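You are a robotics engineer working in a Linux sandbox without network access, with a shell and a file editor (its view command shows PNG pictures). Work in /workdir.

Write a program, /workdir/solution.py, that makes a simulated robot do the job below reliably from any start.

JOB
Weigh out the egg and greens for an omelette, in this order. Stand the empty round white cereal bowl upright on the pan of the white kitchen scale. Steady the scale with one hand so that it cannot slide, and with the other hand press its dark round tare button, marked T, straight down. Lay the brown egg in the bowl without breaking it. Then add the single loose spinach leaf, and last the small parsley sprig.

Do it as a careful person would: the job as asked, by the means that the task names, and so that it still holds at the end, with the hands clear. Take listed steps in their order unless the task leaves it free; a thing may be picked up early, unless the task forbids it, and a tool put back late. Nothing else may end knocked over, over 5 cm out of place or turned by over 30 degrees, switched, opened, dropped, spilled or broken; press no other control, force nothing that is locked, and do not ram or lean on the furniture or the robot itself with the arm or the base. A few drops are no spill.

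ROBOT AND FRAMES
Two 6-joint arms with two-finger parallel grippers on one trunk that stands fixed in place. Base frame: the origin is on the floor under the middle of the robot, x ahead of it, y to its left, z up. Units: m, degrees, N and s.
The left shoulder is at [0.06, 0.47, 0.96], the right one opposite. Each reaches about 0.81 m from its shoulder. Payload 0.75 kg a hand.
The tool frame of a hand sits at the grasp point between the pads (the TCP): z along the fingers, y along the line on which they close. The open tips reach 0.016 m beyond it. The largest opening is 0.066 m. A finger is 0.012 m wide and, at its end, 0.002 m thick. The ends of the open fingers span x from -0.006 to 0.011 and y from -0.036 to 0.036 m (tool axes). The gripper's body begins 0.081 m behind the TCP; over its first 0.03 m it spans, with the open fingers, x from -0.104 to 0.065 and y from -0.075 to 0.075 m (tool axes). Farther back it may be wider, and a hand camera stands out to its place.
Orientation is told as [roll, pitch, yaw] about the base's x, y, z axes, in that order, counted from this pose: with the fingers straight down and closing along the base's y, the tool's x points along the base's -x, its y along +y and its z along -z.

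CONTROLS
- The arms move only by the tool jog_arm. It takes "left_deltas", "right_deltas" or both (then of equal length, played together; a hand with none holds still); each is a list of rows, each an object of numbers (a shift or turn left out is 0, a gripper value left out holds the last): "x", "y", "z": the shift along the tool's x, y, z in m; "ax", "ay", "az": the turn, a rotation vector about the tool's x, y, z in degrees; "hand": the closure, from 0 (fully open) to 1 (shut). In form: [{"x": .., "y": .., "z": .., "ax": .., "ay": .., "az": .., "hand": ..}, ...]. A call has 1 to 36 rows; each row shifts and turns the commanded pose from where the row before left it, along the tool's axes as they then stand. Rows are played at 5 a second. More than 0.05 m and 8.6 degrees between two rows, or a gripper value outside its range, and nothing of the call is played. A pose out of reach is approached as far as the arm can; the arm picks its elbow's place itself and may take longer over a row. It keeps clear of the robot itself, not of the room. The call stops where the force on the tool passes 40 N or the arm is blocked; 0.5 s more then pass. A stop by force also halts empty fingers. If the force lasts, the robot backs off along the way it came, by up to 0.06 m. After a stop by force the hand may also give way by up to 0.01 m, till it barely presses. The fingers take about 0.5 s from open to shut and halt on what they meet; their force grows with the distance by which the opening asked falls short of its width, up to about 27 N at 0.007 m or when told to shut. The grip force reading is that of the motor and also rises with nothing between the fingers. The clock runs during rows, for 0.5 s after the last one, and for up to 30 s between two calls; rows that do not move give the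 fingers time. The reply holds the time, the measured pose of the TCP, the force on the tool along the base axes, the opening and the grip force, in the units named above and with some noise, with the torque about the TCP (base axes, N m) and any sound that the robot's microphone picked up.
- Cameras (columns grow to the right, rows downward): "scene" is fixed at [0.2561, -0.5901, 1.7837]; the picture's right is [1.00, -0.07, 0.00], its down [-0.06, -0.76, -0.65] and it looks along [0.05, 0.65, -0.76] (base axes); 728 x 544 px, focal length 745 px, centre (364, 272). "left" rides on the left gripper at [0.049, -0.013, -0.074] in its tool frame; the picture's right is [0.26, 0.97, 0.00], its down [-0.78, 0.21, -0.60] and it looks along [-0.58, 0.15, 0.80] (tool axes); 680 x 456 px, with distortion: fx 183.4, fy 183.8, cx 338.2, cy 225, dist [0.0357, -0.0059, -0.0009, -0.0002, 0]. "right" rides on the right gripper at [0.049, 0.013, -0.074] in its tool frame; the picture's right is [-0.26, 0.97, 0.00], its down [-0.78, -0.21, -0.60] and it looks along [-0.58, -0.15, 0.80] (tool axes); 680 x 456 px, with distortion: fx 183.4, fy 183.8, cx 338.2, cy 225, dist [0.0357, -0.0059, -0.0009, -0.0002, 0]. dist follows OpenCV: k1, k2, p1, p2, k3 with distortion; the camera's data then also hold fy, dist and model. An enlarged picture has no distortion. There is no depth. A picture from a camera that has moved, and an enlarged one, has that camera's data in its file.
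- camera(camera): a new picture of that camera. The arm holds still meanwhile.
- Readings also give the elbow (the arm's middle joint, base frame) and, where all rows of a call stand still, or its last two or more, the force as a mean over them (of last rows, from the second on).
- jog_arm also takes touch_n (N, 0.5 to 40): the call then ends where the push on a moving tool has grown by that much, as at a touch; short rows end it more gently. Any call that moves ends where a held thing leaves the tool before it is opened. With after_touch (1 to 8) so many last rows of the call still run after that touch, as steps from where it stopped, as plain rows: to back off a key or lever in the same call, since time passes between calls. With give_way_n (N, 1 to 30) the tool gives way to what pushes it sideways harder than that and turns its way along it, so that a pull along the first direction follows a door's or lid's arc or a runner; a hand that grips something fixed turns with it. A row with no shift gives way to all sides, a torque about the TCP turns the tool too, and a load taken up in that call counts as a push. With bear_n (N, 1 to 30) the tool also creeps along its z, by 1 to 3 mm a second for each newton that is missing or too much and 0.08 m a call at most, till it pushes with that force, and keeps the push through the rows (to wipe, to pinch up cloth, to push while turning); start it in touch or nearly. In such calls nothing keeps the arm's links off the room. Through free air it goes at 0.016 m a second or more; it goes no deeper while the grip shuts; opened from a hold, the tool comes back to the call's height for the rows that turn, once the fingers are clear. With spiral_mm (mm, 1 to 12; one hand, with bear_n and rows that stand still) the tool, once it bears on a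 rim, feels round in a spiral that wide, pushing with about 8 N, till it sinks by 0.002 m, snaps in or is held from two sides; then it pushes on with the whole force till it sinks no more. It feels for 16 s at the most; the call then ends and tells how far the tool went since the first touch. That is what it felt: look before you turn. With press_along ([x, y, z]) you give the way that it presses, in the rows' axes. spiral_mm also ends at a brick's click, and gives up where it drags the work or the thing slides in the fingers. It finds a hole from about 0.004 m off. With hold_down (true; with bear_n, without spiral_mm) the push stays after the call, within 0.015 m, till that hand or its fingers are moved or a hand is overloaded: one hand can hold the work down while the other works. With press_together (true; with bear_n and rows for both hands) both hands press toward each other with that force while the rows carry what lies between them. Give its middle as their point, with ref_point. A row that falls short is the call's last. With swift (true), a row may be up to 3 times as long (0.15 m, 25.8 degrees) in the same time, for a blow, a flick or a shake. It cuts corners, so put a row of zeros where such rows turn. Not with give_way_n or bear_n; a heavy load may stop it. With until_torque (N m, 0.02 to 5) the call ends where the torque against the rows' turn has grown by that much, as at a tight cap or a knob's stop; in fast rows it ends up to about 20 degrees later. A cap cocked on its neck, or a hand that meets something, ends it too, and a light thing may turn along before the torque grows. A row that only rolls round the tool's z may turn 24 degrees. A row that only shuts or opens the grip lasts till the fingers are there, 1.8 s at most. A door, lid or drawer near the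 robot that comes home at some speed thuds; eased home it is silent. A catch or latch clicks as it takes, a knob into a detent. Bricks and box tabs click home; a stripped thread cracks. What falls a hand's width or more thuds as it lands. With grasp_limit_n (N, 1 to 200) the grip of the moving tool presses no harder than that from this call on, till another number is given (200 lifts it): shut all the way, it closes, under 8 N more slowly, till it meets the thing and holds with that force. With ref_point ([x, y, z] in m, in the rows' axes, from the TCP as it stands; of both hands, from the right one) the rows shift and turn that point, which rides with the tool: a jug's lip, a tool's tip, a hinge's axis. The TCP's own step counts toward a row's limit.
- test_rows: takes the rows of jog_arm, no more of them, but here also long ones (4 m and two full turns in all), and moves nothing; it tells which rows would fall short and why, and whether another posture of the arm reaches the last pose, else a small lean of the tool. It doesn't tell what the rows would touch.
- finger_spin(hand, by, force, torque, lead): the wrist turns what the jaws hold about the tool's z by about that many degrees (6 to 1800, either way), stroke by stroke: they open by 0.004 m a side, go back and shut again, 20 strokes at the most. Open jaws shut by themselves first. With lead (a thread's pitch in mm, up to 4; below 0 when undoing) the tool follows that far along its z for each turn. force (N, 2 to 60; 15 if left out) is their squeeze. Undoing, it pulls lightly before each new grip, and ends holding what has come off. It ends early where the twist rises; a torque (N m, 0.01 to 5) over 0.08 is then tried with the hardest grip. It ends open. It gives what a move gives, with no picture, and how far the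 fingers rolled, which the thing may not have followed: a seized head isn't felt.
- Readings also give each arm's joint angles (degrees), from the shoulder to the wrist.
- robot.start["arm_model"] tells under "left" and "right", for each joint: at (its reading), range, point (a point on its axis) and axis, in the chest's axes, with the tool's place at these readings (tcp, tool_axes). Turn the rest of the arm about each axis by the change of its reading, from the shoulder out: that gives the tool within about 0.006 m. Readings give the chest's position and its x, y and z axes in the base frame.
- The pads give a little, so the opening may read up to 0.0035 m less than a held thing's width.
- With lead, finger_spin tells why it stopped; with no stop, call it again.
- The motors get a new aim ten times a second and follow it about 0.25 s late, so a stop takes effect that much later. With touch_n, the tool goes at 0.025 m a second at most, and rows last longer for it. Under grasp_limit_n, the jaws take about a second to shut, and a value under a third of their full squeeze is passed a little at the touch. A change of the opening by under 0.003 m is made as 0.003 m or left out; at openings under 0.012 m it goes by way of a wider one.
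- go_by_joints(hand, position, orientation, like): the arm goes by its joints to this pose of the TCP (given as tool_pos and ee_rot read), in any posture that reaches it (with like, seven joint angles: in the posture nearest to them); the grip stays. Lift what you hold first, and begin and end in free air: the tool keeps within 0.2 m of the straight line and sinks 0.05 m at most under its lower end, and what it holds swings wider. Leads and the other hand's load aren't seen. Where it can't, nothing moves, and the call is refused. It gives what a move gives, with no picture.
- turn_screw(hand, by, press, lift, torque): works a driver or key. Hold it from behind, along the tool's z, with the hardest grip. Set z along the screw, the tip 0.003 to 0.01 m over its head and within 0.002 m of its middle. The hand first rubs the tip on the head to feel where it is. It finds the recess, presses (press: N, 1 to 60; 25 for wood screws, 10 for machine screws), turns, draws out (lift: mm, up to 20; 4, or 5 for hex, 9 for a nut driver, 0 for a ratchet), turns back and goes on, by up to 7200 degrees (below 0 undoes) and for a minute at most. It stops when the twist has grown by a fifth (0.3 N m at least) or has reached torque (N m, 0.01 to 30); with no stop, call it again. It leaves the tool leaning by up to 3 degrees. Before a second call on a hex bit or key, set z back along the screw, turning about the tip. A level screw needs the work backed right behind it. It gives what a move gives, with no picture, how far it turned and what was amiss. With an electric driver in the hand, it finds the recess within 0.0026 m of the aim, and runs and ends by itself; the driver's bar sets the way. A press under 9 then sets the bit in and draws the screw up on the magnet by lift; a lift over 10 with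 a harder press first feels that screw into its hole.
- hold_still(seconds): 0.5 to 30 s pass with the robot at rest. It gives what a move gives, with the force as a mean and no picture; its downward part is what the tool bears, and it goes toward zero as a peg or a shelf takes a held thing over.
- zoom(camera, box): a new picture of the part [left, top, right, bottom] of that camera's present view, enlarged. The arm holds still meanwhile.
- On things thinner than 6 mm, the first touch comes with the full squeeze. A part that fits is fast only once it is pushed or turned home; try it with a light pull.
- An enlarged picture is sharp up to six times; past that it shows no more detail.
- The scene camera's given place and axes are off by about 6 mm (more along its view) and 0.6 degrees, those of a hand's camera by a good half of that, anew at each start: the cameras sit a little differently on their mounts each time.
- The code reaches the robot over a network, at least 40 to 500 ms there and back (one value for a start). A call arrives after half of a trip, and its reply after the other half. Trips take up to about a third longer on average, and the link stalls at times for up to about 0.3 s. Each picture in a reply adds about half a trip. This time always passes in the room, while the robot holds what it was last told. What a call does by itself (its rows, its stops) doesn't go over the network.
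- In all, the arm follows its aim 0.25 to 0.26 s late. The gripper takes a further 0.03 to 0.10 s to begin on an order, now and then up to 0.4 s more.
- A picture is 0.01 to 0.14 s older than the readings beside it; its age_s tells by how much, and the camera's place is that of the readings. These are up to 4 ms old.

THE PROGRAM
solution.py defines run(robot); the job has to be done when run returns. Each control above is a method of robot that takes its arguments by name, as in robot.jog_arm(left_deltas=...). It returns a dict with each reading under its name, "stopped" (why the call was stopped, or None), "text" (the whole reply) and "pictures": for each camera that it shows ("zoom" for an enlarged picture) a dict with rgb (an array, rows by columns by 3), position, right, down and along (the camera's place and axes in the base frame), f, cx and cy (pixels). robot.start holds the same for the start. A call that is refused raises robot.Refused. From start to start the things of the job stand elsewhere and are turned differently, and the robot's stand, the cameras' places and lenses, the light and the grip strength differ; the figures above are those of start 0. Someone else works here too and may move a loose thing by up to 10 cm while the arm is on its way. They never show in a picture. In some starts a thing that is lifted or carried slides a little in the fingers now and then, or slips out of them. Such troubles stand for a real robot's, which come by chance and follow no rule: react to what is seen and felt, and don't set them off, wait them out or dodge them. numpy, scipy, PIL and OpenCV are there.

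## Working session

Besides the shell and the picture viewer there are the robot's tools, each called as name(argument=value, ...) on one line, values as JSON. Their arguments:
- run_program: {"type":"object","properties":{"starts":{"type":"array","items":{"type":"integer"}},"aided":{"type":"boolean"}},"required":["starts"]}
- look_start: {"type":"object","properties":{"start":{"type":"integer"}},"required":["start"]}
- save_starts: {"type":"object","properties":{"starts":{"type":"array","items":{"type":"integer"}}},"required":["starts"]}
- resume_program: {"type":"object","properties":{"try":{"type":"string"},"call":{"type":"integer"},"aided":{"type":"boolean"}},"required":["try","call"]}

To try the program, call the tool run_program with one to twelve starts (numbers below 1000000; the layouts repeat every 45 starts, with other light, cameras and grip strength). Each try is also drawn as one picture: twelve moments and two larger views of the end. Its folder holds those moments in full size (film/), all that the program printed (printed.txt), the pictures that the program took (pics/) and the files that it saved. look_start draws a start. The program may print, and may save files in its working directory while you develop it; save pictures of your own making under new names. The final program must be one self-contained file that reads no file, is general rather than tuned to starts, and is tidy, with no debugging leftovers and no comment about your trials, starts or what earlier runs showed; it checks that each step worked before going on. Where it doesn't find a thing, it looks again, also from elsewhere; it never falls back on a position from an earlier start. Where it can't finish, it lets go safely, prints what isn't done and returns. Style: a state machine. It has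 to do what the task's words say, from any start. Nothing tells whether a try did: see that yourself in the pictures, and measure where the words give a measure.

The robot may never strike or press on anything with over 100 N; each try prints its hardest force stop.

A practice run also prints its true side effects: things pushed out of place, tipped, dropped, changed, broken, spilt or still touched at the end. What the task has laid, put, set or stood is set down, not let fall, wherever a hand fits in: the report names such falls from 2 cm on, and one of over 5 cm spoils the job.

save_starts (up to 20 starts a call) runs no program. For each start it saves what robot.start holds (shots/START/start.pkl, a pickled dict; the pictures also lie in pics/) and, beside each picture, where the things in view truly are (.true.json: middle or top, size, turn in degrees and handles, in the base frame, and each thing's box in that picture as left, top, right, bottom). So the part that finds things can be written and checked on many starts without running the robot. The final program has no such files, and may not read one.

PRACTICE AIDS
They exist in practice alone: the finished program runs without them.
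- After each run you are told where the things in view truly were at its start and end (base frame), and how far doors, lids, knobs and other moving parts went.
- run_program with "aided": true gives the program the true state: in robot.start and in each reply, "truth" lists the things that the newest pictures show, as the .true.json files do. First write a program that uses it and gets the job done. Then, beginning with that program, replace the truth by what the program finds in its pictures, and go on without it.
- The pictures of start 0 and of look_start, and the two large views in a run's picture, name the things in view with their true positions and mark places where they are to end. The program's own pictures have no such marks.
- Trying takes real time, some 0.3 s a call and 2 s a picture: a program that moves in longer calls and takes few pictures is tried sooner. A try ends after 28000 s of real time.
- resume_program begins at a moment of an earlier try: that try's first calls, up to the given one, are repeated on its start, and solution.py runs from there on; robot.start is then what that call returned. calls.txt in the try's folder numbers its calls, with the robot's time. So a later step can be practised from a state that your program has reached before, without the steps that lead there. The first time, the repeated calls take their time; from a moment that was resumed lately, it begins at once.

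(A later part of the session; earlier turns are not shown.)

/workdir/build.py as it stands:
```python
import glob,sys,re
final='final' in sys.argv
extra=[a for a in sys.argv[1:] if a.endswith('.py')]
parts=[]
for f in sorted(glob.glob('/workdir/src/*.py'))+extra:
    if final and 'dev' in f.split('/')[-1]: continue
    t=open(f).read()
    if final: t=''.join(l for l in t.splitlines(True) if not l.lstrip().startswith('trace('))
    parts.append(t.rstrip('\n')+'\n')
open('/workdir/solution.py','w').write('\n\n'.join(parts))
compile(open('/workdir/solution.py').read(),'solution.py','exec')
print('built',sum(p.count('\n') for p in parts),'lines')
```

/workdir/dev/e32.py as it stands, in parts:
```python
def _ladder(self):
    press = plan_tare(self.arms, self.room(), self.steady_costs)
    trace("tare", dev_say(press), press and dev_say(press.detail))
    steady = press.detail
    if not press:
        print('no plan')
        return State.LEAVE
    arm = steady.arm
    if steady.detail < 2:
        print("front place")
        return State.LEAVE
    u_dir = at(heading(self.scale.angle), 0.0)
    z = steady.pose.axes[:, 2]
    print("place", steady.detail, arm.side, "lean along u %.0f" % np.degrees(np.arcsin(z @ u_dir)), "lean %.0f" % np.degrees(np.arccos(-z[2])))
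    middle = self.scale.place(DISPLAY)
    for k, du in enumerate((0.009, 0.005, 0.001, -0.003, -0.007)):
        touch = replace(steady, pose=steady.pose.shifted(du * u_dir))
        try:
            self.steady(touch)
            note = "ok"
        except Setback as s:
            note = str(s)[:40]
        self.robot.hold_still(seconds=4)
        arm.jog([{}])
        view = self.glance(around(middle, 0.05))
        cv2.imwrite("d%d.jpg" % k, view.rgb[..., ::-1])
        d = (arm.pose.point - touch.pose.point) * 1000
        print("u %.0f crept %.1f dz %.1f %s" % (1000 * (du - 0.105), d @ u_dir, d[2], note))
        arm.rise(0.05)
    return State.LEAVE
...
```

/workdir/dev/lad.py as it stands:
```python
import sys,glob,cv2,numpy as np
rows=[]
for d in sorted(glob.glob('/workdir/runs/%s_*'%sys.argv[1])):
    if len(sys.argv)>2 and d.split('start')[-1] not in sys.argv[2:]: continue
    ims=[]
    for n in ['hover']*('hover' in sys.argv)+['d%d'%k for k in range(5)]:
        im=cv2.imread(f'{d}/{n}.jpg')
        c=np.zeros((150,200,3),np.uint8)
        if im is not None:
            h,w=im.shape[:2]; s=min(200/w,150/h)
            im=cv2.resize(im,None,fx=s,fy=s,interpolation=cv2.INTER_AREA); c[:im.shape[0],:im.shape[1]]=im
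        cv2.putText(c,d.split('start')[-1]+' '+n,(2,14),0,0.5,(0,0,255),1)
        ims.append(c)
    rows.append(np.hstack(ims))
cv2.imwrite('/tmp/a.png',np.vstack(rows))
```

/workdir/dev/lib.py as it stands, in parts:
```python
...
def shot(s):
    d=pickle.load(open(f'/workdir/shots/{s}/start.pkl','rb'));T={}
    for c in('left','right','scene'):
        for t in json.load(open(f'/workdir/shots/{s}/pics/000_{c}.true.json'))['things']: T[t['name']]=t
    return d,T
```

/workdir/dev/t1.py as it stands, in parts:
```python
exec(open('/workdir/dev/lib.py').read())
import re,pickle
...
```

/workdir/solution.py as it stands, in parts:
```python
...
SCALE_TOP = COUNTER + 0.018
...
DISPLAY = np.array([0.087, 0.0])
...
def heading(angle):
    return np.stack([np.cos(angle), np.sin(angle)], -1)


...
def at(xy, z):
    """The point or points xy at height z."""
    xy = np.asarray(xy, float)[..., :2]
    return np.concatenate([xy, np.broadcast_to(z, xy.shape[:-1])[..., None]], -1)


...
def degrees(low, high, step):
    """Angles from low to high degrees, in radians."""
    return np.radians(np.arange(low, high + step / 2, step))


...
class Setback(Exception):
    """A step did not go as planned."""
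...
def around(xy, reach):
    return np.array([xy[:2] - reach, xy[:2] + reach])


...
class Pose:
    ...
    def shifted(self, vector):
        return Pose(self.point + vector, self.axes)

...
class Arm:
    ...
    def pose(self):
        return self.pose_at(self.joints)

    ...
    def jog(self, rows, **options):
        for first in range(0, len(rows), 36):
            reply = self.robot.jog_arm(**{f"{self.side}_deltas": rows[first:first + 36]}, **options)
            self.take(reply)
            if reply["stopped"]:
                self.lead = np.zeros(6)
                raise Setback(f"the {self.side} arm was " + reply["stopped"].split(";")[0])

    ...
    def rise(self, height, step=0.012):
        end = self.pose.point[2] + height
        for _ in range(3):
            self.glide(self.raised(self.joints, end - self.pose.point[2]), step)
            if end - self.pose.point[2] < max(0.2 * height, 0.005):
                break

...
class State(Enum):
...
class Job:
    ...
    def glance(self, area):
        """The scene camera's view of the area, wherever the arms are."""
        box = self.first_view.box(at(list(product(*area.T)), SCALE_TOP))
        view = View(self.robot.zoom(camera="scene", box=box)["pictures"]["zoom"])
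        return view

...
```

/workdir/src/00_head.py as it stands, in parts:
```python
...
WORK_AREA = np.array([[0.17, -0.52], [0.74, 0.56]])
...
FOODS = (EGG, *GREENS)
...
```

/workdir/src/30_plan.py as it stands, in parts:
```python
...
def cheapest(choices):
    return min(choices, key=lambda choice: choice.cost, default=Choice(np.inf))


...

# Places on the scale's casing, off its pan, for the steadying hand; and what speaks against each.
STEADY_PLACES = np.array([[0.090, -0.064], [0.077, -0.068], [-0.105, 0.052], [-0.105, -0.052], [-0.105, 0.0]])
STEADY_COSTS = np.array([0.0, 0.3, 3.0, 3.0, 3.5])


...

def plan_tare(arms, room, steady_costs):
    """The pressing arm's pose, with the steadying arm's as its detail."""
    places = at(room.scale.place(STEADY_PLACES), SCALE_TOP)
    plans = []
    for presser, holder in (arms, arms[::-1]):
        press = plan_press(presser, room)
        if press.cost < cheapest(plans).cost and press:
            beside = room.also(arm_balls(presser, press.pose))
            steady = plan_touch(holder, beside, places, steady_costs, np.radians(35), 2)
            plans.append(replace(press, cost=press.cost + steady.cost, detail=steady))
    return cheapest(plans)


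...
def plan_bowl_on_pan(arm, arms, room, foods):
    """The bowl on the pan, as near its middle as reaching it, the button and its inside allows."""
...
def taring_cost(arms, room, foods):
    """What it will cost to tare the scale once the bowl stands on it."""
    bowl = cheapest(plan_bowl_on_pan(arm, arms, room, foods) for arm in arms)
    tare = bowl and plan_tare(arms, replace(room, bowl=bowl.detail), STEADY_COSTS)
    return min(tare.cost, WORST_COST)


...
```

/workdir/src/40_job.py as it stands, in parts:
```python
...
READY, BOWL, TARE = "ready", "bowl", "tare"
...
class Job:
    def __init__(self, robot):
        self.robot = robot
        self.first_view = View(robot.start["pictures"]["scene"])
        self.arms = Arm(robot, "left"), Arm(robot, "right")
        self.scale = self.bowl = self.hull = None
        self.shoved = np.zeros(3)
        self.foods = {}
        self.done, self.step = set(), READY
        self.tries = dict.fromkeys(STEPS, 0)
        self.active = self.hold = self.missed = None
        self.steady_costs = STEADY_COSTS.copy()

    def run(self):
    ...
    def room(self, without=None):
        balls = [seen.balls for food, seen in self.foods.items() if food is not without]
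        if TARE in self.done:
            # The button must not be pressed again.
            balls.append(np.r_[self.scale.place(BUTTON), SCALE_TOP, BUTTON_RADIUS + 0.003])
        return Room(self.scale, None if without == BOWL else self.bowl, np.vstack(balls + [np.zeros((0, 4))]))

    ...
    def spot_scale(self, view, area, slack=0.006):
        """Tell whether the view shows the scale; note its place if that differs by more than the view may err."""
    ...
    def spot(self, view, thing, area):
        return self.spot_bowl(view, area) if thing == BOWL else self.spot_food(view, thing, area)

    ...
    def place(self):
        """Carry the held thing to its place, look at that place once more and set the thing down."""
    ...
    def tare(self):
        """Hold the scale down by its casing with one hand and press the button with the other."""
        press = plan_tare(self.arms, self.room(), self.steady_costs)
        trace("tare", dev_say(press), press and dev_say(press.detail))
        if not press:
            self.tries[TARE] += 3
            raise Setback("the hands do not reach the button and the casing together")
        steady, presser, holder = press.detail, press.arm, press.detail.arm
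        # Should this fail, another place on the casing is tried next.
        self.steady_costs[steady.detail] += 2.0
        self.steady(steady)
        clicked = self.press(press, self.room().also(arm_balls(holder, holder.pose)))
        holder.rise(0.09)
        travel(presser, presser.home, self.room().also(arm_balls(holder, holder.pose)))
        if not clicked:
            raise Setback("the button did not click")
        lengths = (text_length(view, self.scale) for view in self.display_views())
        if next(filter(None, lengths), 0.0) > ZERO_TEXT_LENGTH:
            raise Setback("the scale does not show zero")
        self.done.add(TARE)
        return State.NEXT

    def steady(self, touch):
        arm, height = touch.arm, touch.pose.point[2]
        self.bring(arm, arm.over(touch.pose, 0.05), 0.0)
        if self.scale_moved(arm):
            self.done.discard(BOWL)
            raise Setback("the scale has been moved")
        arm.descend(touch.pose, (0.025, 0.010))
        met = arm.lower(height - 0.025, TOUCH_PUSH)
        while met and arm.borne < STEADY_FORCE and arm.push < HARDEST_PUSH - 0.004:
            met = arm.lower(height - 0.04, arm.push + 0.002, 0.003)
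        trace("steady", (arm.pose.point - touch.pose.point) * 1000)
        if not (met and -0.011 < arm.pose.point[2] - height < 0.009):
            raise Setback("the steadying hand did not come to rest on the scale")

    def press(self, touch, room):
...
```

View /tmp/a.png

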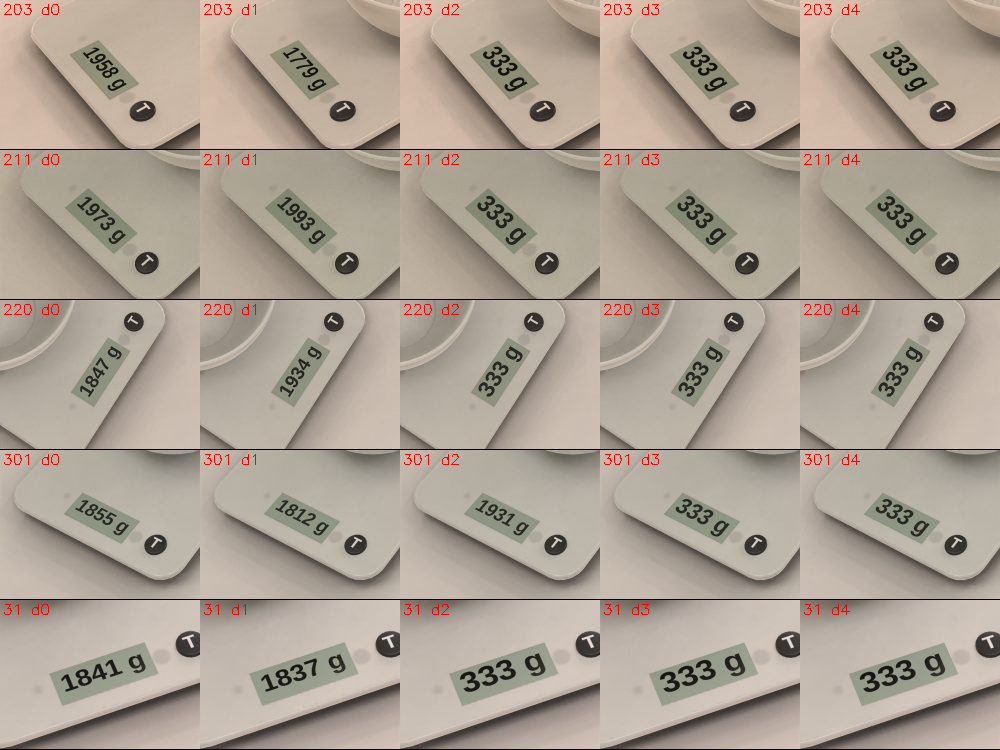

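```bash
cd /workdir && python3 - <<'E'
p='src/30_plan.py'; t=open(p).read()
old='''# Places on the scale's casing, off its pan, for the steadying hand; and what speaks against each.
STEADY_PLACES = np.array([[0.090, -0.064], [0.077, -0.068], [-0.105, 0.052], [-0.105, -0.052], [-0.105, 0.0]])
'''
new='''# Places on the scale's casing, off its pan, for the steadying hand; and what speaks against each.
# The strip behind the pan is narrow, and a leaning fingertip creeps inward as it presses: it aims at the very edge.
STEADY_PLACES = np.array([[0.090, -0.064], [0.077, -0.068], [-0.109, 0.052], [-0.109, -0.052], [-0.109, 0.0]])
'''
assert old in t; t=t.replace(old,new)
old='''def plan_tare(arms, room, steady_costs):
    """The pressing arm's pose, with the steadying arm's as its detail."""
    places = at(room.scale.place(STEADY_PLACES), SCALE_TOP)
'''
new='''def plan_tare(arms, room, steady_costs=STEADY_COSTS, margin=0.0):
    """The pressing arm's pose, with the steadying arm's as its detail; that keeps farther off the pan by margin."""
    places = at(room.scale.place(STEADY_PLACES + np.sign(STEADY_PLACES) * [margin, 0.0]), SCALE_TOP)
'''
assert old in t; t=t.replace(old,new)
old="plan_tare(arms, replace(room, bowl=bowl.detail), STEADY_COSTS)"
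assert old in t; t=t.replace(old,"plan_tare(arms, replace(room, bowl=bowl.detail))")
open(p,'w').write(t)
p='src/40_job.py'; t=open(p).read()
for old,new in [
("        self.steady_costs = STEADY_COSTS.copy()\n","        self.steady_costs, self.steady_margin = STEADY_COSTS.copy(), 0.0\n"),
("plan_tare(self.arms, self.room(), self.steady_costs)","plan_tare(self.arms, self.room(), self.steady_costs, self.steady_margin)"),
('''            raise Setback("the scale does not show zero")''','''            # If the steadying hand bore on the pan, its push has been tared too.
            self.steady_margin = min(self.steady_margin + 0.003, 0.006)
            raise Setback("the scale does not show zero")'''),
('''        if not (met and -0.011 < arm.pose.point[2] - height < 0.009):
            raise Setback("the steadying hand did not come to rest on the scale")
''','''        if not met or arm.pose.point[2] < height - 0.011:
            self.steady_margin = max(self.steady_margin - 0.003, -0.009)
            raise Setback("the steadying hand came down beside the scale")
        if arm.pose.point[2] > height + 0.009:
            raise Setback("something is in the steadying hand's way")
'''),
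]:
    assert old in t, old; t=t.replace(old,new)
open(p,'w').write(t)
E
sed -n '/    def place(self)/,/    def tare/p' src/40_job.py; sed -n '/^def plan_release/,/^def reach_cost/p' src/30_plan.py
python3 - <<'E'
import cv2, numpy as np,glob
fs=sorted(glob.glob('/workdir/runs/060_start252/pics/*zoom.png'))[10:26]
ims=[]
for f in fs:
    im=cv2.imread(f); h,w=im.shape[:2]; s=min(300/w,220/h)
    im=cv2.resize(im,None,fx=s,fy=s,interpolation=cv2.INTER_AREA)
    c=np.zeros((220,300,3),np.uint8); c[:im.shape[0],:im.shape[1]]=im
    cv2.putText(c,f[-12:-9],(2,14),0,0.5,(0,0,255),2); ims.append(c)
cv2.imwrite('/tmp/a.png',np.vstack([np.hstack(ims[i:i+4]) for i in range(0,16,4)]))
E
```

```text
    def place(self):
        """Carry the held thing to its place, look at that place once more and set the thing down."""
        thing, arm = self.step, self.hold.grasp.arm
        if thing == BOWL:
            self.scale_moved(arm)
        for _ in range(3):
            self.check_hold()
            goal, bowl = self.plan_delivery(self.hold.grasp), self.bowl
            trace("goal", dev_say(goal))
            if not goal:
                raise Setback("its place is out of reach")
            into_bowl = thing != BOWL and not isinstance(goal.detail, Sighting)
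            self.bring(arm, arm.over(goal.pose, 0.085 if into_bowl else 0.035))
            if not (self.bowl_moved(arm) if into_bowl else self.scale_moved(arm)):
                break
            if into_bowl:
                self.scale_moved(arm)
        else:
            raise Setback("its place does not stay put")
        self.check_hold()
        # The parsley is let go just over the leaf, which may stand on edge.
        spare = 0.006 * (into_bowl and thing is PARSLEY)
        self.set_down(goal.pose.shifted(self.bowl - bowl + spare * UP), goal.opening)
        if thing == BOWL:
            self.bowl = goal.detail
        elif into_bowl:
            self.foods[thing] = self.foods[thing].moved(self.hold.middle(arm.pose)[:2], 0.0, self.floor_in_bowl(thing))
        else:
            self.foods[thing] = goal.detail
        self.hold = None
        self.tries[thing] += 1
        if thing is PARSLEY:
            # Its tufts may catch between the fingers.
            arm.rise(0.018)
            arm.set_opening(min(goal.opening + 0.016, FULL_OPENING))
        arm.rise(goal.pose.point[2] + (0.09 if into_bowl else HOVER) - arm.pose.point[2])
        return State.LOOK if self.tries[thing] <= MOST_TRIES else State.LEAVE

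    def set_down(self, pose, opening):
        arm = self.hold.grasp.arm
        try:
            arm.glide(arm.over(pose, 0.022), 0.012)
            arm.glide(arm.over(pose, 0.010), 0.008)
            arm.lower(pose.point[2] - {BOWL: 0.02, EGG: 0.012}.get(self.step, 0.0), 0.005)
        except Setback:
            # Greens that come to rest on something are pushed out of the light grip, and are down already.
            if self.step not in GREENS or arm.pose.point[2] > pose.point[2] + 0.025:
                raise
        trace("landed", arm.push, (arm.pose.point - pose.point) * 1000)
        arm.set_opening(opening)

    def set_back(self):
        """Stand the bowl that has slid in the fingers on the first clear, level place on the way back."""
        arm = self.hold.grasp.arm
        here = self.hold.middle(arm.pose)[:2]
        stands = (bowl_stand(self.room(BOWL), xy) for xy in np.linspace(here, self.bowl[:2], 40))
        foot = next((foot for foot, gap in stands if gap > 0.008), self.bowl)
        trace("set back", here, foot)
        arm.glide(arm.joints_for(arm.pose.shifted(at(foot[:2] - here, 0.0))), 0.01)
        arm.lower(foot[2] + RIM_GRIP[1] - 0.02, 0.005)
        arm.set_opening(RIM_OPENING)
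        self.bowl, self.hold = foot, None
        arm.rise(HOVER)
        return State.LOOK

    def tare(self):
def plan_release(arm, room, food, load, opening):
    """Where in the bowl to let go of the food, whose balls load gives in tool axes: as low as it goes."""
    outward = arm.outward(room.bowl)
    axes, spins, leans, _ = stances(outward, degrees(-150, 150, 30), degrees(0, 54, 6))
    offsets = (rings(0.006, 0.011, 0.016) if food is EGG else rings(0.010, 0.020, 0.030)) @ rot_z(outward)[:2, :2].T
    middle = np.average(load[:, :3], 0, load[:, 3] ** 2)
    middles = np.repeat(room.bowl + at(offsets, BOWL_HEIGHT + 0.05), len(axes), 0)
    axes = np.tile(axes, (len(offsets), 1, 1))
    costs = np.tile(2 * leans ** 2 + 0.1 * spins ** 2, len(offsets))
    near = np.isfinite(strain(arm, at(middles, room.bowl[2] + 0.02) - axes @ middle, axes))
    middles, axes, costs = middles[near], axes[near], costs[near]
    if not len(costs):
        return Choice(np.inf)
    spread = np.einsum("nij,bj->nbi", axes, load[:, :3] - middle)
    inside = replace(room, balls=room.balls[norm(room.balls[:, :2] - room.bowl[:2]) < RIM_RADIUS])
    for _ in range(10):
        middles[:, 2] -= np.maximum((inside.distance(middles[:, None] + spread) - load[:, 3]).min(1), 0)
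    if food is EGG:
        # At the far side of the bowl's floor, where it leaves room for the greens.
        costs = costs + np.minimum((norm(middles[:, :2] - room.bowl[:2] - 0.016 * heading(outward)) / 0.009) ** 2, 3.0)
    # No part of it should come near enough to the rim to catch on it.
    widest = np.max(norm((middles[:, None] + spread - room.bowl)[..., :2]) + load[:, 3], 1)
    costs = costs + (np.maximum(widest - 0.055, 0) / 0.005) ** 2
    lifts = np.array([0.0, 0.003, 0.007] if food is EGG else [0.0, 0.005, 0.010, 0.016])
    middles = (middles + lifts[:, None, None] * UP).reshape(-1, 3)
    axes, costs = np.tile(axes, (len(lifts), 1, 1)), np.add.outer(300 * lifts, costs).ravel()
    height = np.maximum(middles[:, 2] - room.bowl[2] - BOWL_FLOOR - food.middle, 0)
    costs += (height / (0.005 if food is EGG else 0.011)) ** 2
    return choose(arm, room, middles - axes @ middle, axes, costs, opening)


def reach_cost(arm, bowl):
```

View /tmp/a.png

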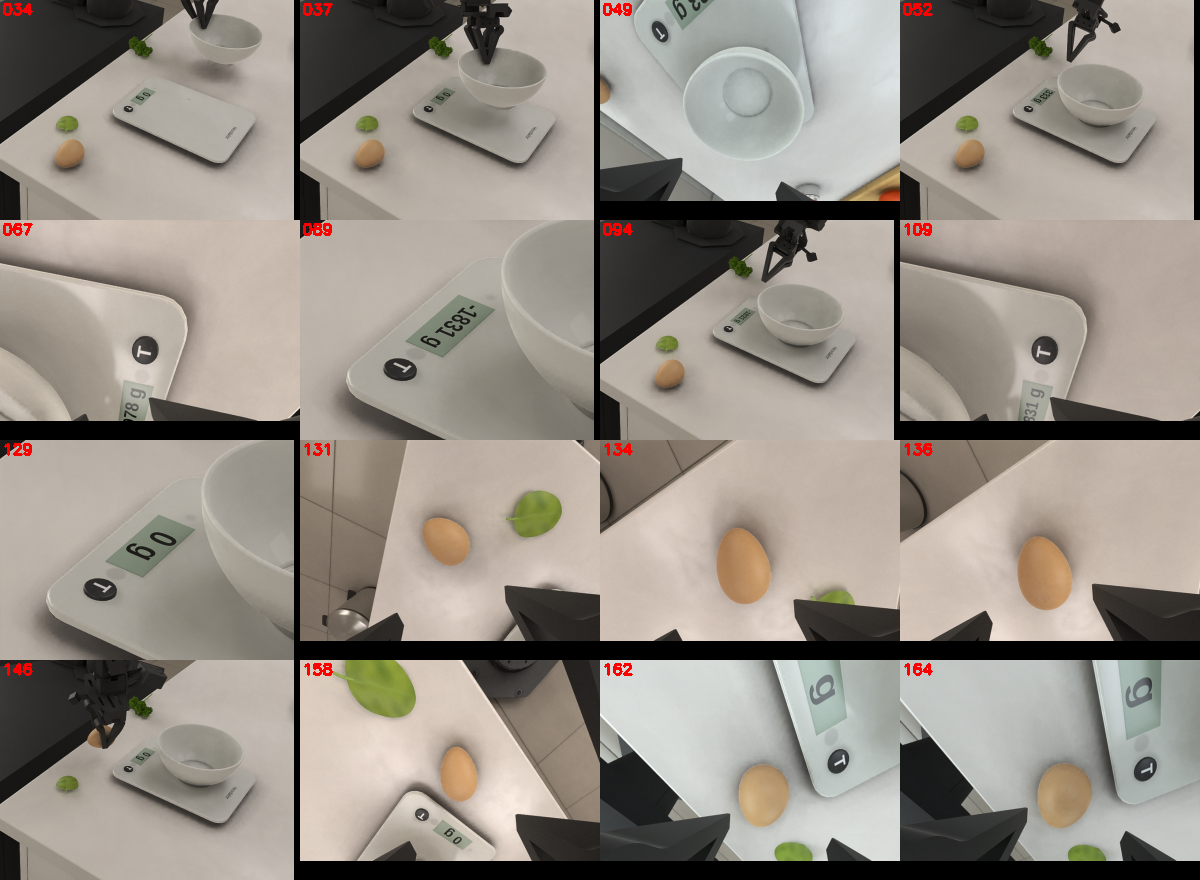

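```bash
cd /workdir && cat > dev/e33.py <<'E'
def _ladder(self):
    costs = np.array([9.0, 0.0, 19, 19, 19])
    press = plan_tare(self.arms, self.room(), costs)
    if not press or press.detail.detail != 1:
        print("no plan")
        return State.LEAVE
    steady = press.detail
    arm = steady.arm
    u_dir = at(heading(self.scale.angle), 0.0)
    z = steady.pose.axes[:, 2]
    print("usual", plan_tare(self.arms, self.room()).detail.detail, arm.side, "lean along u %.0f" % np.degrees(np.arcsin(z @ u_dir)), "lean %.0f" % np.degrees(np.arccos(-z[2])))
    middle = self.scale.place(DISPLAY)
    out = []
    for k, du in enumerate((0.012, 0.006, 0.0, -0.006, -0.012)):
        touch = replace(steady, pose=steady.pose.shifted(du * u_dir))
        try:
            self.steady(touch)
            note = ""
        except Setback as s:
            note = str(s)[:40]
        arm.jog([{}] * 10)
        view = self.glance(around(middle, 0.05))
        cv2.imwrite("d%d.jpg" % k, view.rgb[..., ::-1])
        d = (arm.pose.point - touch.pose.point) * 1000
        out.append("u %.0f crept %.1f dz %.1f %s" % (1000 * (du + 0.077), d @ u_dir, d[2], note))
        arm.rise(0.05)
    print("; ".join(out))
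    return State.LEAVE
Job.tare = _ladder
E
python3 build.py dev/e33.py
```

```text
built 2196 lines
```

run_program(starts=[252,298,299,303,307], aided=true)

```text
start 252: the program ran to its end; ended at 151 s after 121 calls; force stops 0; side effects: none; picture: runs/073_start252/film.png
truly, at the start (base frame, m): cereal bowl middle [0.48, 0.25, 0.934], turned -90.0 degrees; kitchen scale pan top [0.518, 0.04, 0.918], turned -90.0 degrees; kitchen scale middle [0.5, 0.04, 0.909], turned -90.0 degrees; kitchen scale tare button middle [0.414, -0.015, 0.919], slid to -0.0 (shut 0.0, open 0.002); egg middle [0.404, -0.185, 0.919], turned -12.0 degrees; spinach leaf middle [0.342, -0.109, 0.904], turned 123.0 degrees; parsley sprig middle [0.311, 0.238, 0.921], turned 73.0 degrees
truly, at the end (base frame, m): cereal bowl middle [0.523, 0.044, 0.952], turned -103.0 degrees; kitchen scale middle [0.5, 0.04, 0.909], turned -90.0 degrees; kitchen scale tare button middle [0.414, -0.015, 0.919], slid to -0.0 (shut 0.0, open 0.002); egg middle [0.404, -0.185, 0.919], turned -12.0 degrees; spinach leaf middle [0.342, -0.109, 0.904], turned 123.0 degrees; parsley sprig middle [0.311, 0.238, 0.921], turned 73.0 degrees
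truly, parts that move: kitchen scale tare button slides from 0 (shut) to 2 (open) mm: -0 at the start, -0 to -0 on the way, -0 at the end; top right island drawer slides from 0 (shut) to 475 (open) mm: 0 at the start, 0 to 0 on the way, 0 at the end; second right island drawer slides from 0 (shut) to 475 (open) mm: 0 at the start, 0 to 0 on the way, 0 at the end; dial turns from 0 (shut) to 355 (open) degrees: 0 at the start, 0 to 0 on the way, 0 at the end
usual 0 left lean along u -26 lean 40
u 89 crept -1.2 dz -1.0 ; u 83 crept -0.6 dz -0.9 ; u 77 crept -0.3 dz -1.0 ; u 71 crept 0.9 dz -1.1 ; u 65 crept -1.8 dz -0.8 
Not done: taring the scale; laying the egg in the bowl; adding the spinach leaf; adding the parsley sprig.

start 298: the program ran to its end; ended at 172 s after 134 calls; force stops 0; side effects: none; picture: runs/073_start298/film.png
truly, at the start (base frame, m): cereal bowl middle [0.43, 0.15, 0.934], turned -90.0 degrees; kitchen scale pan top [0.468, -0.06, 0.918], turned -90.0 degrees; kitchen scale middle [0.45, -0.06, 0.909], turned -90.0 degrees; kitchen scale tare button middle [0.364, -0.115, 0.919], slid to -0.0 (shut 0.0, open 0.002); egg middle [0.492, -0.292, 0.919], turned 148.0 degrees; spinach leaf middle [0.37, -0.213, 0.904], turned -67.0 degrees; parsley sprig middle [0.283, 0.113, 0.921], turned 1.0 degrees; top right island drawer middle [0.477, -0.03, 0.779], slid to 0.0 (shut 0.0, open 0.475)
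truly, at the end (base frame, m): cereal bowl middle [0.466, -0.053, 0.952], turned -103.0 degrees; kitchen scale pan top [0.468, -0.06, 0.918], turned -90.0 degrees; kitchen scale middle [0.45, -0.06, 0.909], turned -90.0 degrees; kitchen scale tare button middle [0.364, -0.115, 0.919], slid to -0.0 (shut 0.0, open 0.002); egg middle [0.492, -0.292, 0.919], turned 148.0 degrees; spinach leaf middle [0.37, -0.213, 0.904], turned -67.0 degrees; parsley sprig middle [0.283, 0.113, 0.921], turned 1.0 degrees; china garlic spoon middle [0.585, 0.595, 0.916], turned -59.0 degrees; square dinner plate middle [0.659, 0.402, 0.914], turned -83.0 degrees; china salt spoon middle [0.636, 0.619, 0.916], turned -57.0 degrees
truly, parts that move: kitchen scale tare button slides from 0 (shut) to 2 (open) mm: -0 at the start, -0 to -0 on the way, -0 at the end; top right island drawer slides from 0 (shut) to 475 (open) mm: 0 at the start, 0 to 0 on the way, 0 at the end; second right island drawer slides from 0 (shut) to 475 (open) mm: 0 at the start, 0 to 0 on the way, 0 at the end; dial turns from 0 (shut) to 355 (open) degrees: 0 at the start, 0 to 0 on the way, 0 at the end; third right island drawer slides from 0 (shut) to 475 (open) mm: 0 at the start, 0 to 0 on the way, 0 at the end
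usual 1 left lean along u -2 lean 56
u 89 crept -5.1 dz -4.3 ; u 83 crept -2.4 dz -4.6 ; u 77 crept 1.0 dz -4.4 ; u 71 crept -2.6 dz -4.4 ; u 65 crept -0.7 dz -4.2 
Not done: taring the scale; laying the egg in the bowl; adding the spinach leaf; adding the parsley sprig.

start 299: the program ran to its end; ended at 174 s after 139 calls; force stops 0; side effects: none; picture: runs/073_start299/film.png
truly, at the start (base frame, m): cereal bowl middle [0.43, 0.15, 0.934], turned -90.0 degrees; kitchen scale pan top [0.478, -0.044, 0.918], turned -9.0 degrees; kitchen scale middle [0.475, -0.062, 0.909], turned -9.0 degrees; kitchen scale tare button middle [0.516, -0.156, 0.919], slid to -0.0 (shut 0.0, open 0.002); egg middle [0.454, -0.282, 0.919], turned -5.0 degrees; spinach leaf middle [0.287, -0.11, 0.904], turned 67.0 degrees; parsley sprig middle [0.281, 0.205, 0.921], turned -111.0 degrees; top right island drawer middle [0.477, -0.03, 0.779], slid to 0.0 (shut 0.0, open 0.475)
truly, at the end (base frame, m): cereal bowl middle [0.474, -0.052, 0.952], turned -101.0 degrees; kitchen scale pan top [0.478, -0.044, 0.918], turned -9.0 degrees; kitchen scale middle [0.475, -0.062, 0.909], turned -9.0 degrees; kitchen scale tare button middle [0.516, -0.156, 0.919], slid to -0.0 (shut 0.0, open 0.002); egg middle [0.454, -0.282, 0.919], turned -5.0 degrees; spinach leaf middle [0.287, -0.11, 0.904], turned 67.0 degrees; parsley sprig middle [0.281, 0.205, 0.921], turned -111.0 degrees; china garlic spoon middle [0.585, 0.595, 0.916], turned -59.0 degrees; square dinner plate middle [0.659, 0.402, 0.914], turned -83.0 degrees; china salt spoon middle [0.636, 0.619, 0.916], turned -57.0 degrees; mushroom slice middle [0.659, 0.686, 0.955], turned -180.0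 degrees; mushroom slice middle [0.667, 0.684, 0.962], turned -27.0 degrees
truly, parts that move: kitchen scale tare button slides from 0 (shut) to 2 (open) mm: -0 at the start, -0 to -0 on the way, -0 at the end; top right island drawer slides from 0 (shut) to 475 (open) mm: 0 at the start, 0 to 0 on the way, 0 at the end; dial turns from 0 (shut) to 355 (open) degrees: 0 at the start, 0 to 0 on the way, 0 at the end; second right island drawer slides from 0 (shut) to 475 (open) mm: 0 at the start, 0 to 0 on the way, 0 at the end
usual 1 left lean along u 16 lean 48
u 89 crept -1.8 dz -1.3 ; u 83 crept 1.0 dz -1.5 ; u 77 crept 3.8 dz -1.6 ; u 71 crept 3.7 dz -1.5 ; u 65 crept 2.4 dz -1.6 
Not done: taring the scale; laying the egg in the bowl; adding the spinach leaf; adding the parsley sprig.

start 303: the program ran to its end; ended at 186 s after 140 calls; force stops 0; side effects: none; picture: runs/073_start303/film.png
truly, at the start (base frame, m): cereal bowl middle [0.439, 0.377, 0.934], turned 23.0 degrees; kitchen scale pan top [0.511, 0.037, 0.918], turned 95.0 degrees; kitchen scale middle [0.529, 0.039, 0.909], turned 95.0 degrees; kitchen scale tare button middle [0.61, 0.101, 0.919], slid to -0.0 (shut 0.0, open 0.002); egg middle [0.466, -0.187, 0.919], turned -53.0 degrees; spinach leaf middle [0.334, -0.215, 0.904], turned -112.0 degrees; parsley sprig middle [0.311, 0.182, 0.921], turned 108.0 degrees
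truly, at the end (base frame, m): cereal bowl middle [0.503, 0.037, 0.952], turned -12.0 degrees; kitchen scale pan top [0.511, 0.037, 0.918], turned 95.0 degrees; kitchen scale middle [0.529, 0.039, 0.909], turned 95.0 degrees; kitchen scale tare button middle [0.61, 0.101, 0.919], slid to -0.0 (shut 0.0, open 0.002); egg middle [0.466, -0.187, 0.919], turned -53.0 degrees; spinach leaf middle [0.334, -0.215, 0.904], turned -112.0 degrees; parsley sprig middle [0.311, 0.182, 0.921], turned 108.0 degrees
truly, parts that move: kitchen scale tare button slides from 0 (shut) to 2 (open) mm: -0 at the start, -0 to -0 on the way, -0 at the end; top right island drawer slides from 0 (shut) to 475 (open) mm: 0 at the start, 0 to 0 on the way, 0 at the end; dial turns from 0 (shut) to 355 (open) degrees: 0 at the start, 0 to 0 on the way, 0 at the end; second right island drawer slides from 0 (shut) to 475 (open) mm: 0 at the start, 0 to 0 on the way, 0 at the end
usual 1 right lean along u 21 lean 56
u 89 crept 4.1 dz 2.2 ; u 83 crept 2.4 dz 2.4 ; u 77 crept 1.7 dz 2.1 ; u 71 crept 2.5 dz 2.4 ; u 65 crept 4.2 dz 2.3 
Not done: taring the scale; laying the egg in the bowl; adding the spinach leaf; adding the parsley sprig.

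start 307: the program ran to its end; ended at 169 s after 137 calls; force stops 0; side effects: none; picture: runs/073_start307/film.png
truly, at the start (base frame, m): cereal bowl middle [0.419, 0.251, 0.934], turned 94.0 degrees; kitchen scale pan top [0.476, -0.044, 0.918], turned -90.0 degrees; kitchen scale middle [0.458, -0.044, 0.909], turned -90.0 degrees; kitchen scale tare button middle [0.372, -0.099, 0.919], slid to -0.0 (shut 0.0, open 0.002); egg middle [0.47, -0.216, 0.919], turned -116.0 degrees; spinach leaf middle [0.257, -0.156, 0.904], turned 132.0 degrees; parsley sprig middle [0.27, 0.266, 0.921], turned 72.0 degrees; top right island drawer middle [0.477, 0.02, 0.779], slid to 0.0 (shut 0.0, open 0.475)
truly, at the end (base frame, m): cereal bowl middle [0.487, -0.048, 0.952], turned 77.0 degrees; kitchen scale pan top [0.476, -0.044, 0.918], turned -90.0 degrees; kitchen scale middle [0.458, -0.044, 0.909], turned -90.0 degrees; kitchen scale tare button middle [0.372, -0.099, 0.919], slid to -0.0 (shut 0.0, open 0.002); egg middle [0.47, -0.216, 0.919], turned -116.0 degrees; spinach leaf middle [0.257, -0.156, 0.904], turned 132.0 degrees; parsley sprig middle [0.27, 0.266, 0.921], turned 72.0 degrees; china garlic spoon middle [0.585, 0.645, 0.916], turned -59.0 degrees; square dinner plate middle [0.659, 0.453, 0.914], turned -83.0 degrees; china salt spoon middle [0.635, 0.669, 0.916], turned -57.0 degrees
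truly, parts that move: kitchen scale tare button slides from 0 (shut) to 2 (open) mm: -0 at the start, -0 to -0 on the way, -0 at the end; top right island drawer slides from 0 (shut) to 475 (open) mm: 0 at the start, 0 to 0 on the way, 0 at the end; second right island drawer slides from 0 (shut) to 475 (open) mm: 0 at the start, 0 to 0 on the way, 0 at the end; dial turns from 0 (shut) to 355 (open) degrees: 0 at the start, 0 to 0 on the way, 0 at the end
usual 0 left lean along u -3 lean 40
u 89 crept -1.6 dz -1.8 ; u 83 crept -0.3 dz -1.8 ; u 77 crept -0.7 dz -1.8 ; u 71 crept -0.3 dz -1.9 ; u 65 crept -0.9 dz -1.9 
Not done: taring the scale; laying the egg in the bowl; adding the spinach leaf; adding the parsley sprig.
```

```bash
cd /workdir && cp keep/final_d.py solution.py && python3 dev/lad.py 073
```

```text
(no output)
```

View /tmp/a.png

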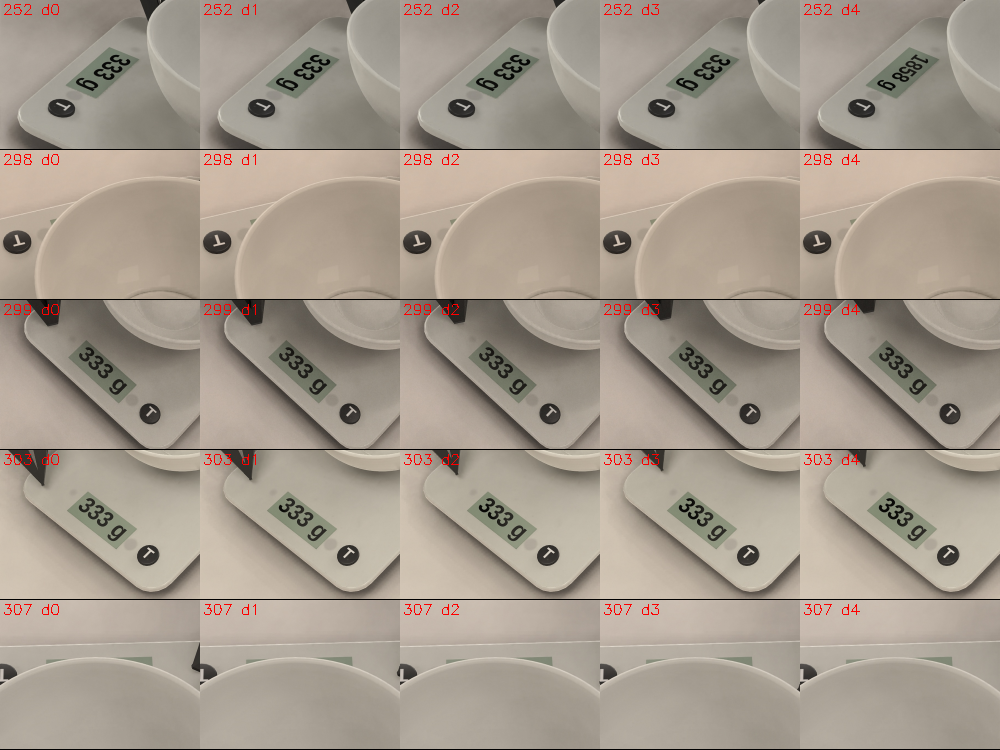

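```bash
cd /workdir && md5sum solution.py && diff -r src keep/src_backup_l; cat dev/lib.py | head -70; grep -l "taring_cost\|plan_tare" dev/*.py; 
```

```text
03be2beeef939cc103696a2161e9e996  solution.py
diff -r src/30_plan.py keep/src_backup_l/30_plan.py
176,177c176
< # The strip behind the pan is narrow, and a leaning fingertip creeps inward as it presses: it aims at the very edge.
< STEADY_PLACES = np.array([[0.090, -0.064], [0.077, -0.068], [-0.109, 0.052], [-0.109, -0.052], [-0.109, 0.0]])
---
> STEADY_PLACES = np.array([[0.090, -0.064], [0.077, -0.068], [-0.105, 0.052], [-0.105, -0.052], [-0.105, 0.0]])
185,187c184,186
< def plan_tare(arms, room, steady_costs=STEADY_COSTS, margin=0.0):
<     """The pressing arm's pose, with the steadying arm's as its detail; that keeps farther off the pan by margin."""
<     places = at(room.scale.place(STEADY_PLACES + np.sign(STEADY_PLACES) * [margin, 0.0]), SCALE_TOP)
---
> def plan_tare(arms, room, steady_costs):
>     """The pressing arm's pose, with the steadying arm's as its detail."""
>     places = at(room.scale.place(STEADY_PLACES), SCALE_TOP)
327c326
<     tare = bowl and plan_tare(arms, replace(room, bowl=bowl.detail))
---
>     tare = bowl and plan_tare(arms, replace(room, bowl=bowl.detail), STEADY_COSTS)
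diff -r src/40_job.py keep/src_backup_l/40_job.py
59c59
<         self.steady_costs, self.steady_margin = STEADY_COSTS.copy(), 0.0
---
>         self.steady_costs = STEADY_COSTS.copy()
550c550
<         press = plan_tare(self.arms, self.room(), self.steady_costs, self.steady_margin)
---
>         press = plan_tare(self.arms, self.room(), self.steady_costs)
566,567d565
<             # If the steadying hand bore on the pan, its push has been tared too.
<             self.steady_margin = min(self.steady_margin + 0.003, 0.006)
583,587c581,582
<         if not met or arm.pose.point[2] < height - 0.011:
<             self.steady_margin = max(self.steady_margin - 0.003, -0.009)
<             raise Setback("the steadying hand came down beside the scale")
<         if arm.pose.point[2] > height + 0.009:
<             raise Setback("something is in the steadying hand's way")
---
>         if not (met and -0.011 < arm.pose.point[2] - height < 0.009):
>             raise Setback("the steadying hand did not come to rest on the scale")
import glob,pickle,json,sys,time
for _f in sorted(glob.glob('/workdir/src/*.py')): exec(compile(open(_f).read(),_f,'exec'))
np.set_printoptions(suppress=True,linewidth=200,precision=2)
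def shot(s):
    d=pickle.load(open(f'/workdir/shots/{s}/start.pkl','rb'));T={}
    for c in('left','right','scene'):
        for t in json.load(open(f'/workdir/shots/{s}/pics/000_{c}.true.json'))['things']: T[t['name']]=t
    return d,T
dev/e32.py
dev/e33.py
dev/p1.py
dev/p13.py
dev/p14.py
dev/p15.py
dev/p3.py
dev/p4.py
dev/p6.py
dev/p7.py
dev/p8.py
```

```bash
cd /workdir && sed -i 's/\[0.090, -0.064\], \[0.077, -0.068\]/[0.090, -0.064], [0.080, -0.068]/' src/30_plan.py && cat dev/p15.py | head -40; nproc
```

```text
exec(open('/workdir/dev/p14.py').read().split("def one")[0])
room=job.room(); arm=job.arms[1]
for with_bowl in (1,0):
  for u in (.084,.07,.055):
    for d in (.03,.044):
      for c in (.10,.14):
        place,outward=np.array([u,-.085]),np.array([0,-1.])
        after=shoved(room,place,outward,d,c)
        r0,r1=(room,after) if with_bowl else (replace(room,bowl=None),replace(after,bowl=None))
        p=push(r0,r1,place,outward)
        way=at(after.scale.place(place),0)-at(room.scale.place(place+.016*outward),0)
        L=norm(p.pose.point+way-HAND*p.pose.axes[:,2]-arm.shoulder) if p else 0
        t=plan_tare(job.arms,after,STEADY_COSTS) if with_bowl else None
        print(with_bowl,u,d,c,'turn %.0f'%np.degrees(after.scale.angle-.051),say(p),'Lend %.3f'%L,'| tare',say(t) if t else '',say(t.detail) if t else '',flush=True)
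2
```

```bash
cd /workdir && cat > dev/p25.py <<'E'
exec(open('/workdir/dev/lib.py').read())
TRACE_FILE=''
class R: pass
NEW=STEADY_PLACES.copy()
OLD=np.array([[0.090, -0.064], [0.077, -0.068], [-0.105, 0.052], [-0.105, -0.052], [-0.105, 0.0]])
for s in range(int(sys.argv[1]),45,2):
    d,T=shot(s); r=R(); r.start=d
    job=Job(r); job.spot_scale(job.first_view,WORK_AREA)
    if job.scale is None: print(s,'no scale'); continue
    for th in (BOWL,*FOODS): job.spot(job.first_view,th,WORK_AREA)
    room=job.room()
    bowl=cheapest(plan_bowl_on_pan(a,job.arms,room,job.foods.values()) for a in job.arms)
    out=[]
    for P in (OLD,NEW):
        STEADY_PLACES=P
        t=bowl and plan_tare(job.arms,replace(room,bowl=bowl.detail))
        out.append('none' if not t else '%.1f place %d lean %.0f'%(t.cost,t.detail.detail,np.degrees(np.arccos(-t.detail.pose.axes[2,2]))))
    if out[0].split()[1:]!=out[1].split()[1:] or 'none' in out or float(out[1].split()[0])>14: print(s,' -> '.join(out),flush=True)
E
(OMP_NUM_THREADS=1 python3 dev/p25.py 0 > /tmp/o0.txt 2>&1 & OMP_NUM_THREADS=1 python3 dev/p25.py 1 > /tmp/o1.txt 2>&1; wait); sort -n /tmp/o0.txt /tmp/o1.txt
```

```text
3 4.4 place 3 lean 24 -> 4.3 place 2 lean 16
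11 11.7 place 1 lean 48 -> 11.0 place 1 lean 40
19 4.2 place 1 lean 48 -> 4.8 place 1 lean 56
20 15.6 place 0 lean 16 -> 15.6 place 0 lean 16
23 11.5 place 2 lean 32 -> 11.1 place 2 lean 24
25 5.4 place 3 lean 32 -> 5.0 place 2 lean 24
31 none -> none
32 6.8 place 2 lean 24 -> 6.6 place 2 lean 16
33 8.2 place 1 lean 48 -> 8.4 place 1 lean 56
38 3.8 place 0 lean 56 -> 3.7 place 2 lean 16
40 3.9 place 2 lean 24 -> 3.7 place 2 lean 16
```

```bash
cd /workdir && python3 build.py final && python3 dev/lint.py; cp solution.py keep/final_e.py; md5sum solution.py
```

```text
built 2091 lines
c03ece0c3785e3b1050c6feebd3fb8a6  solution.py
```

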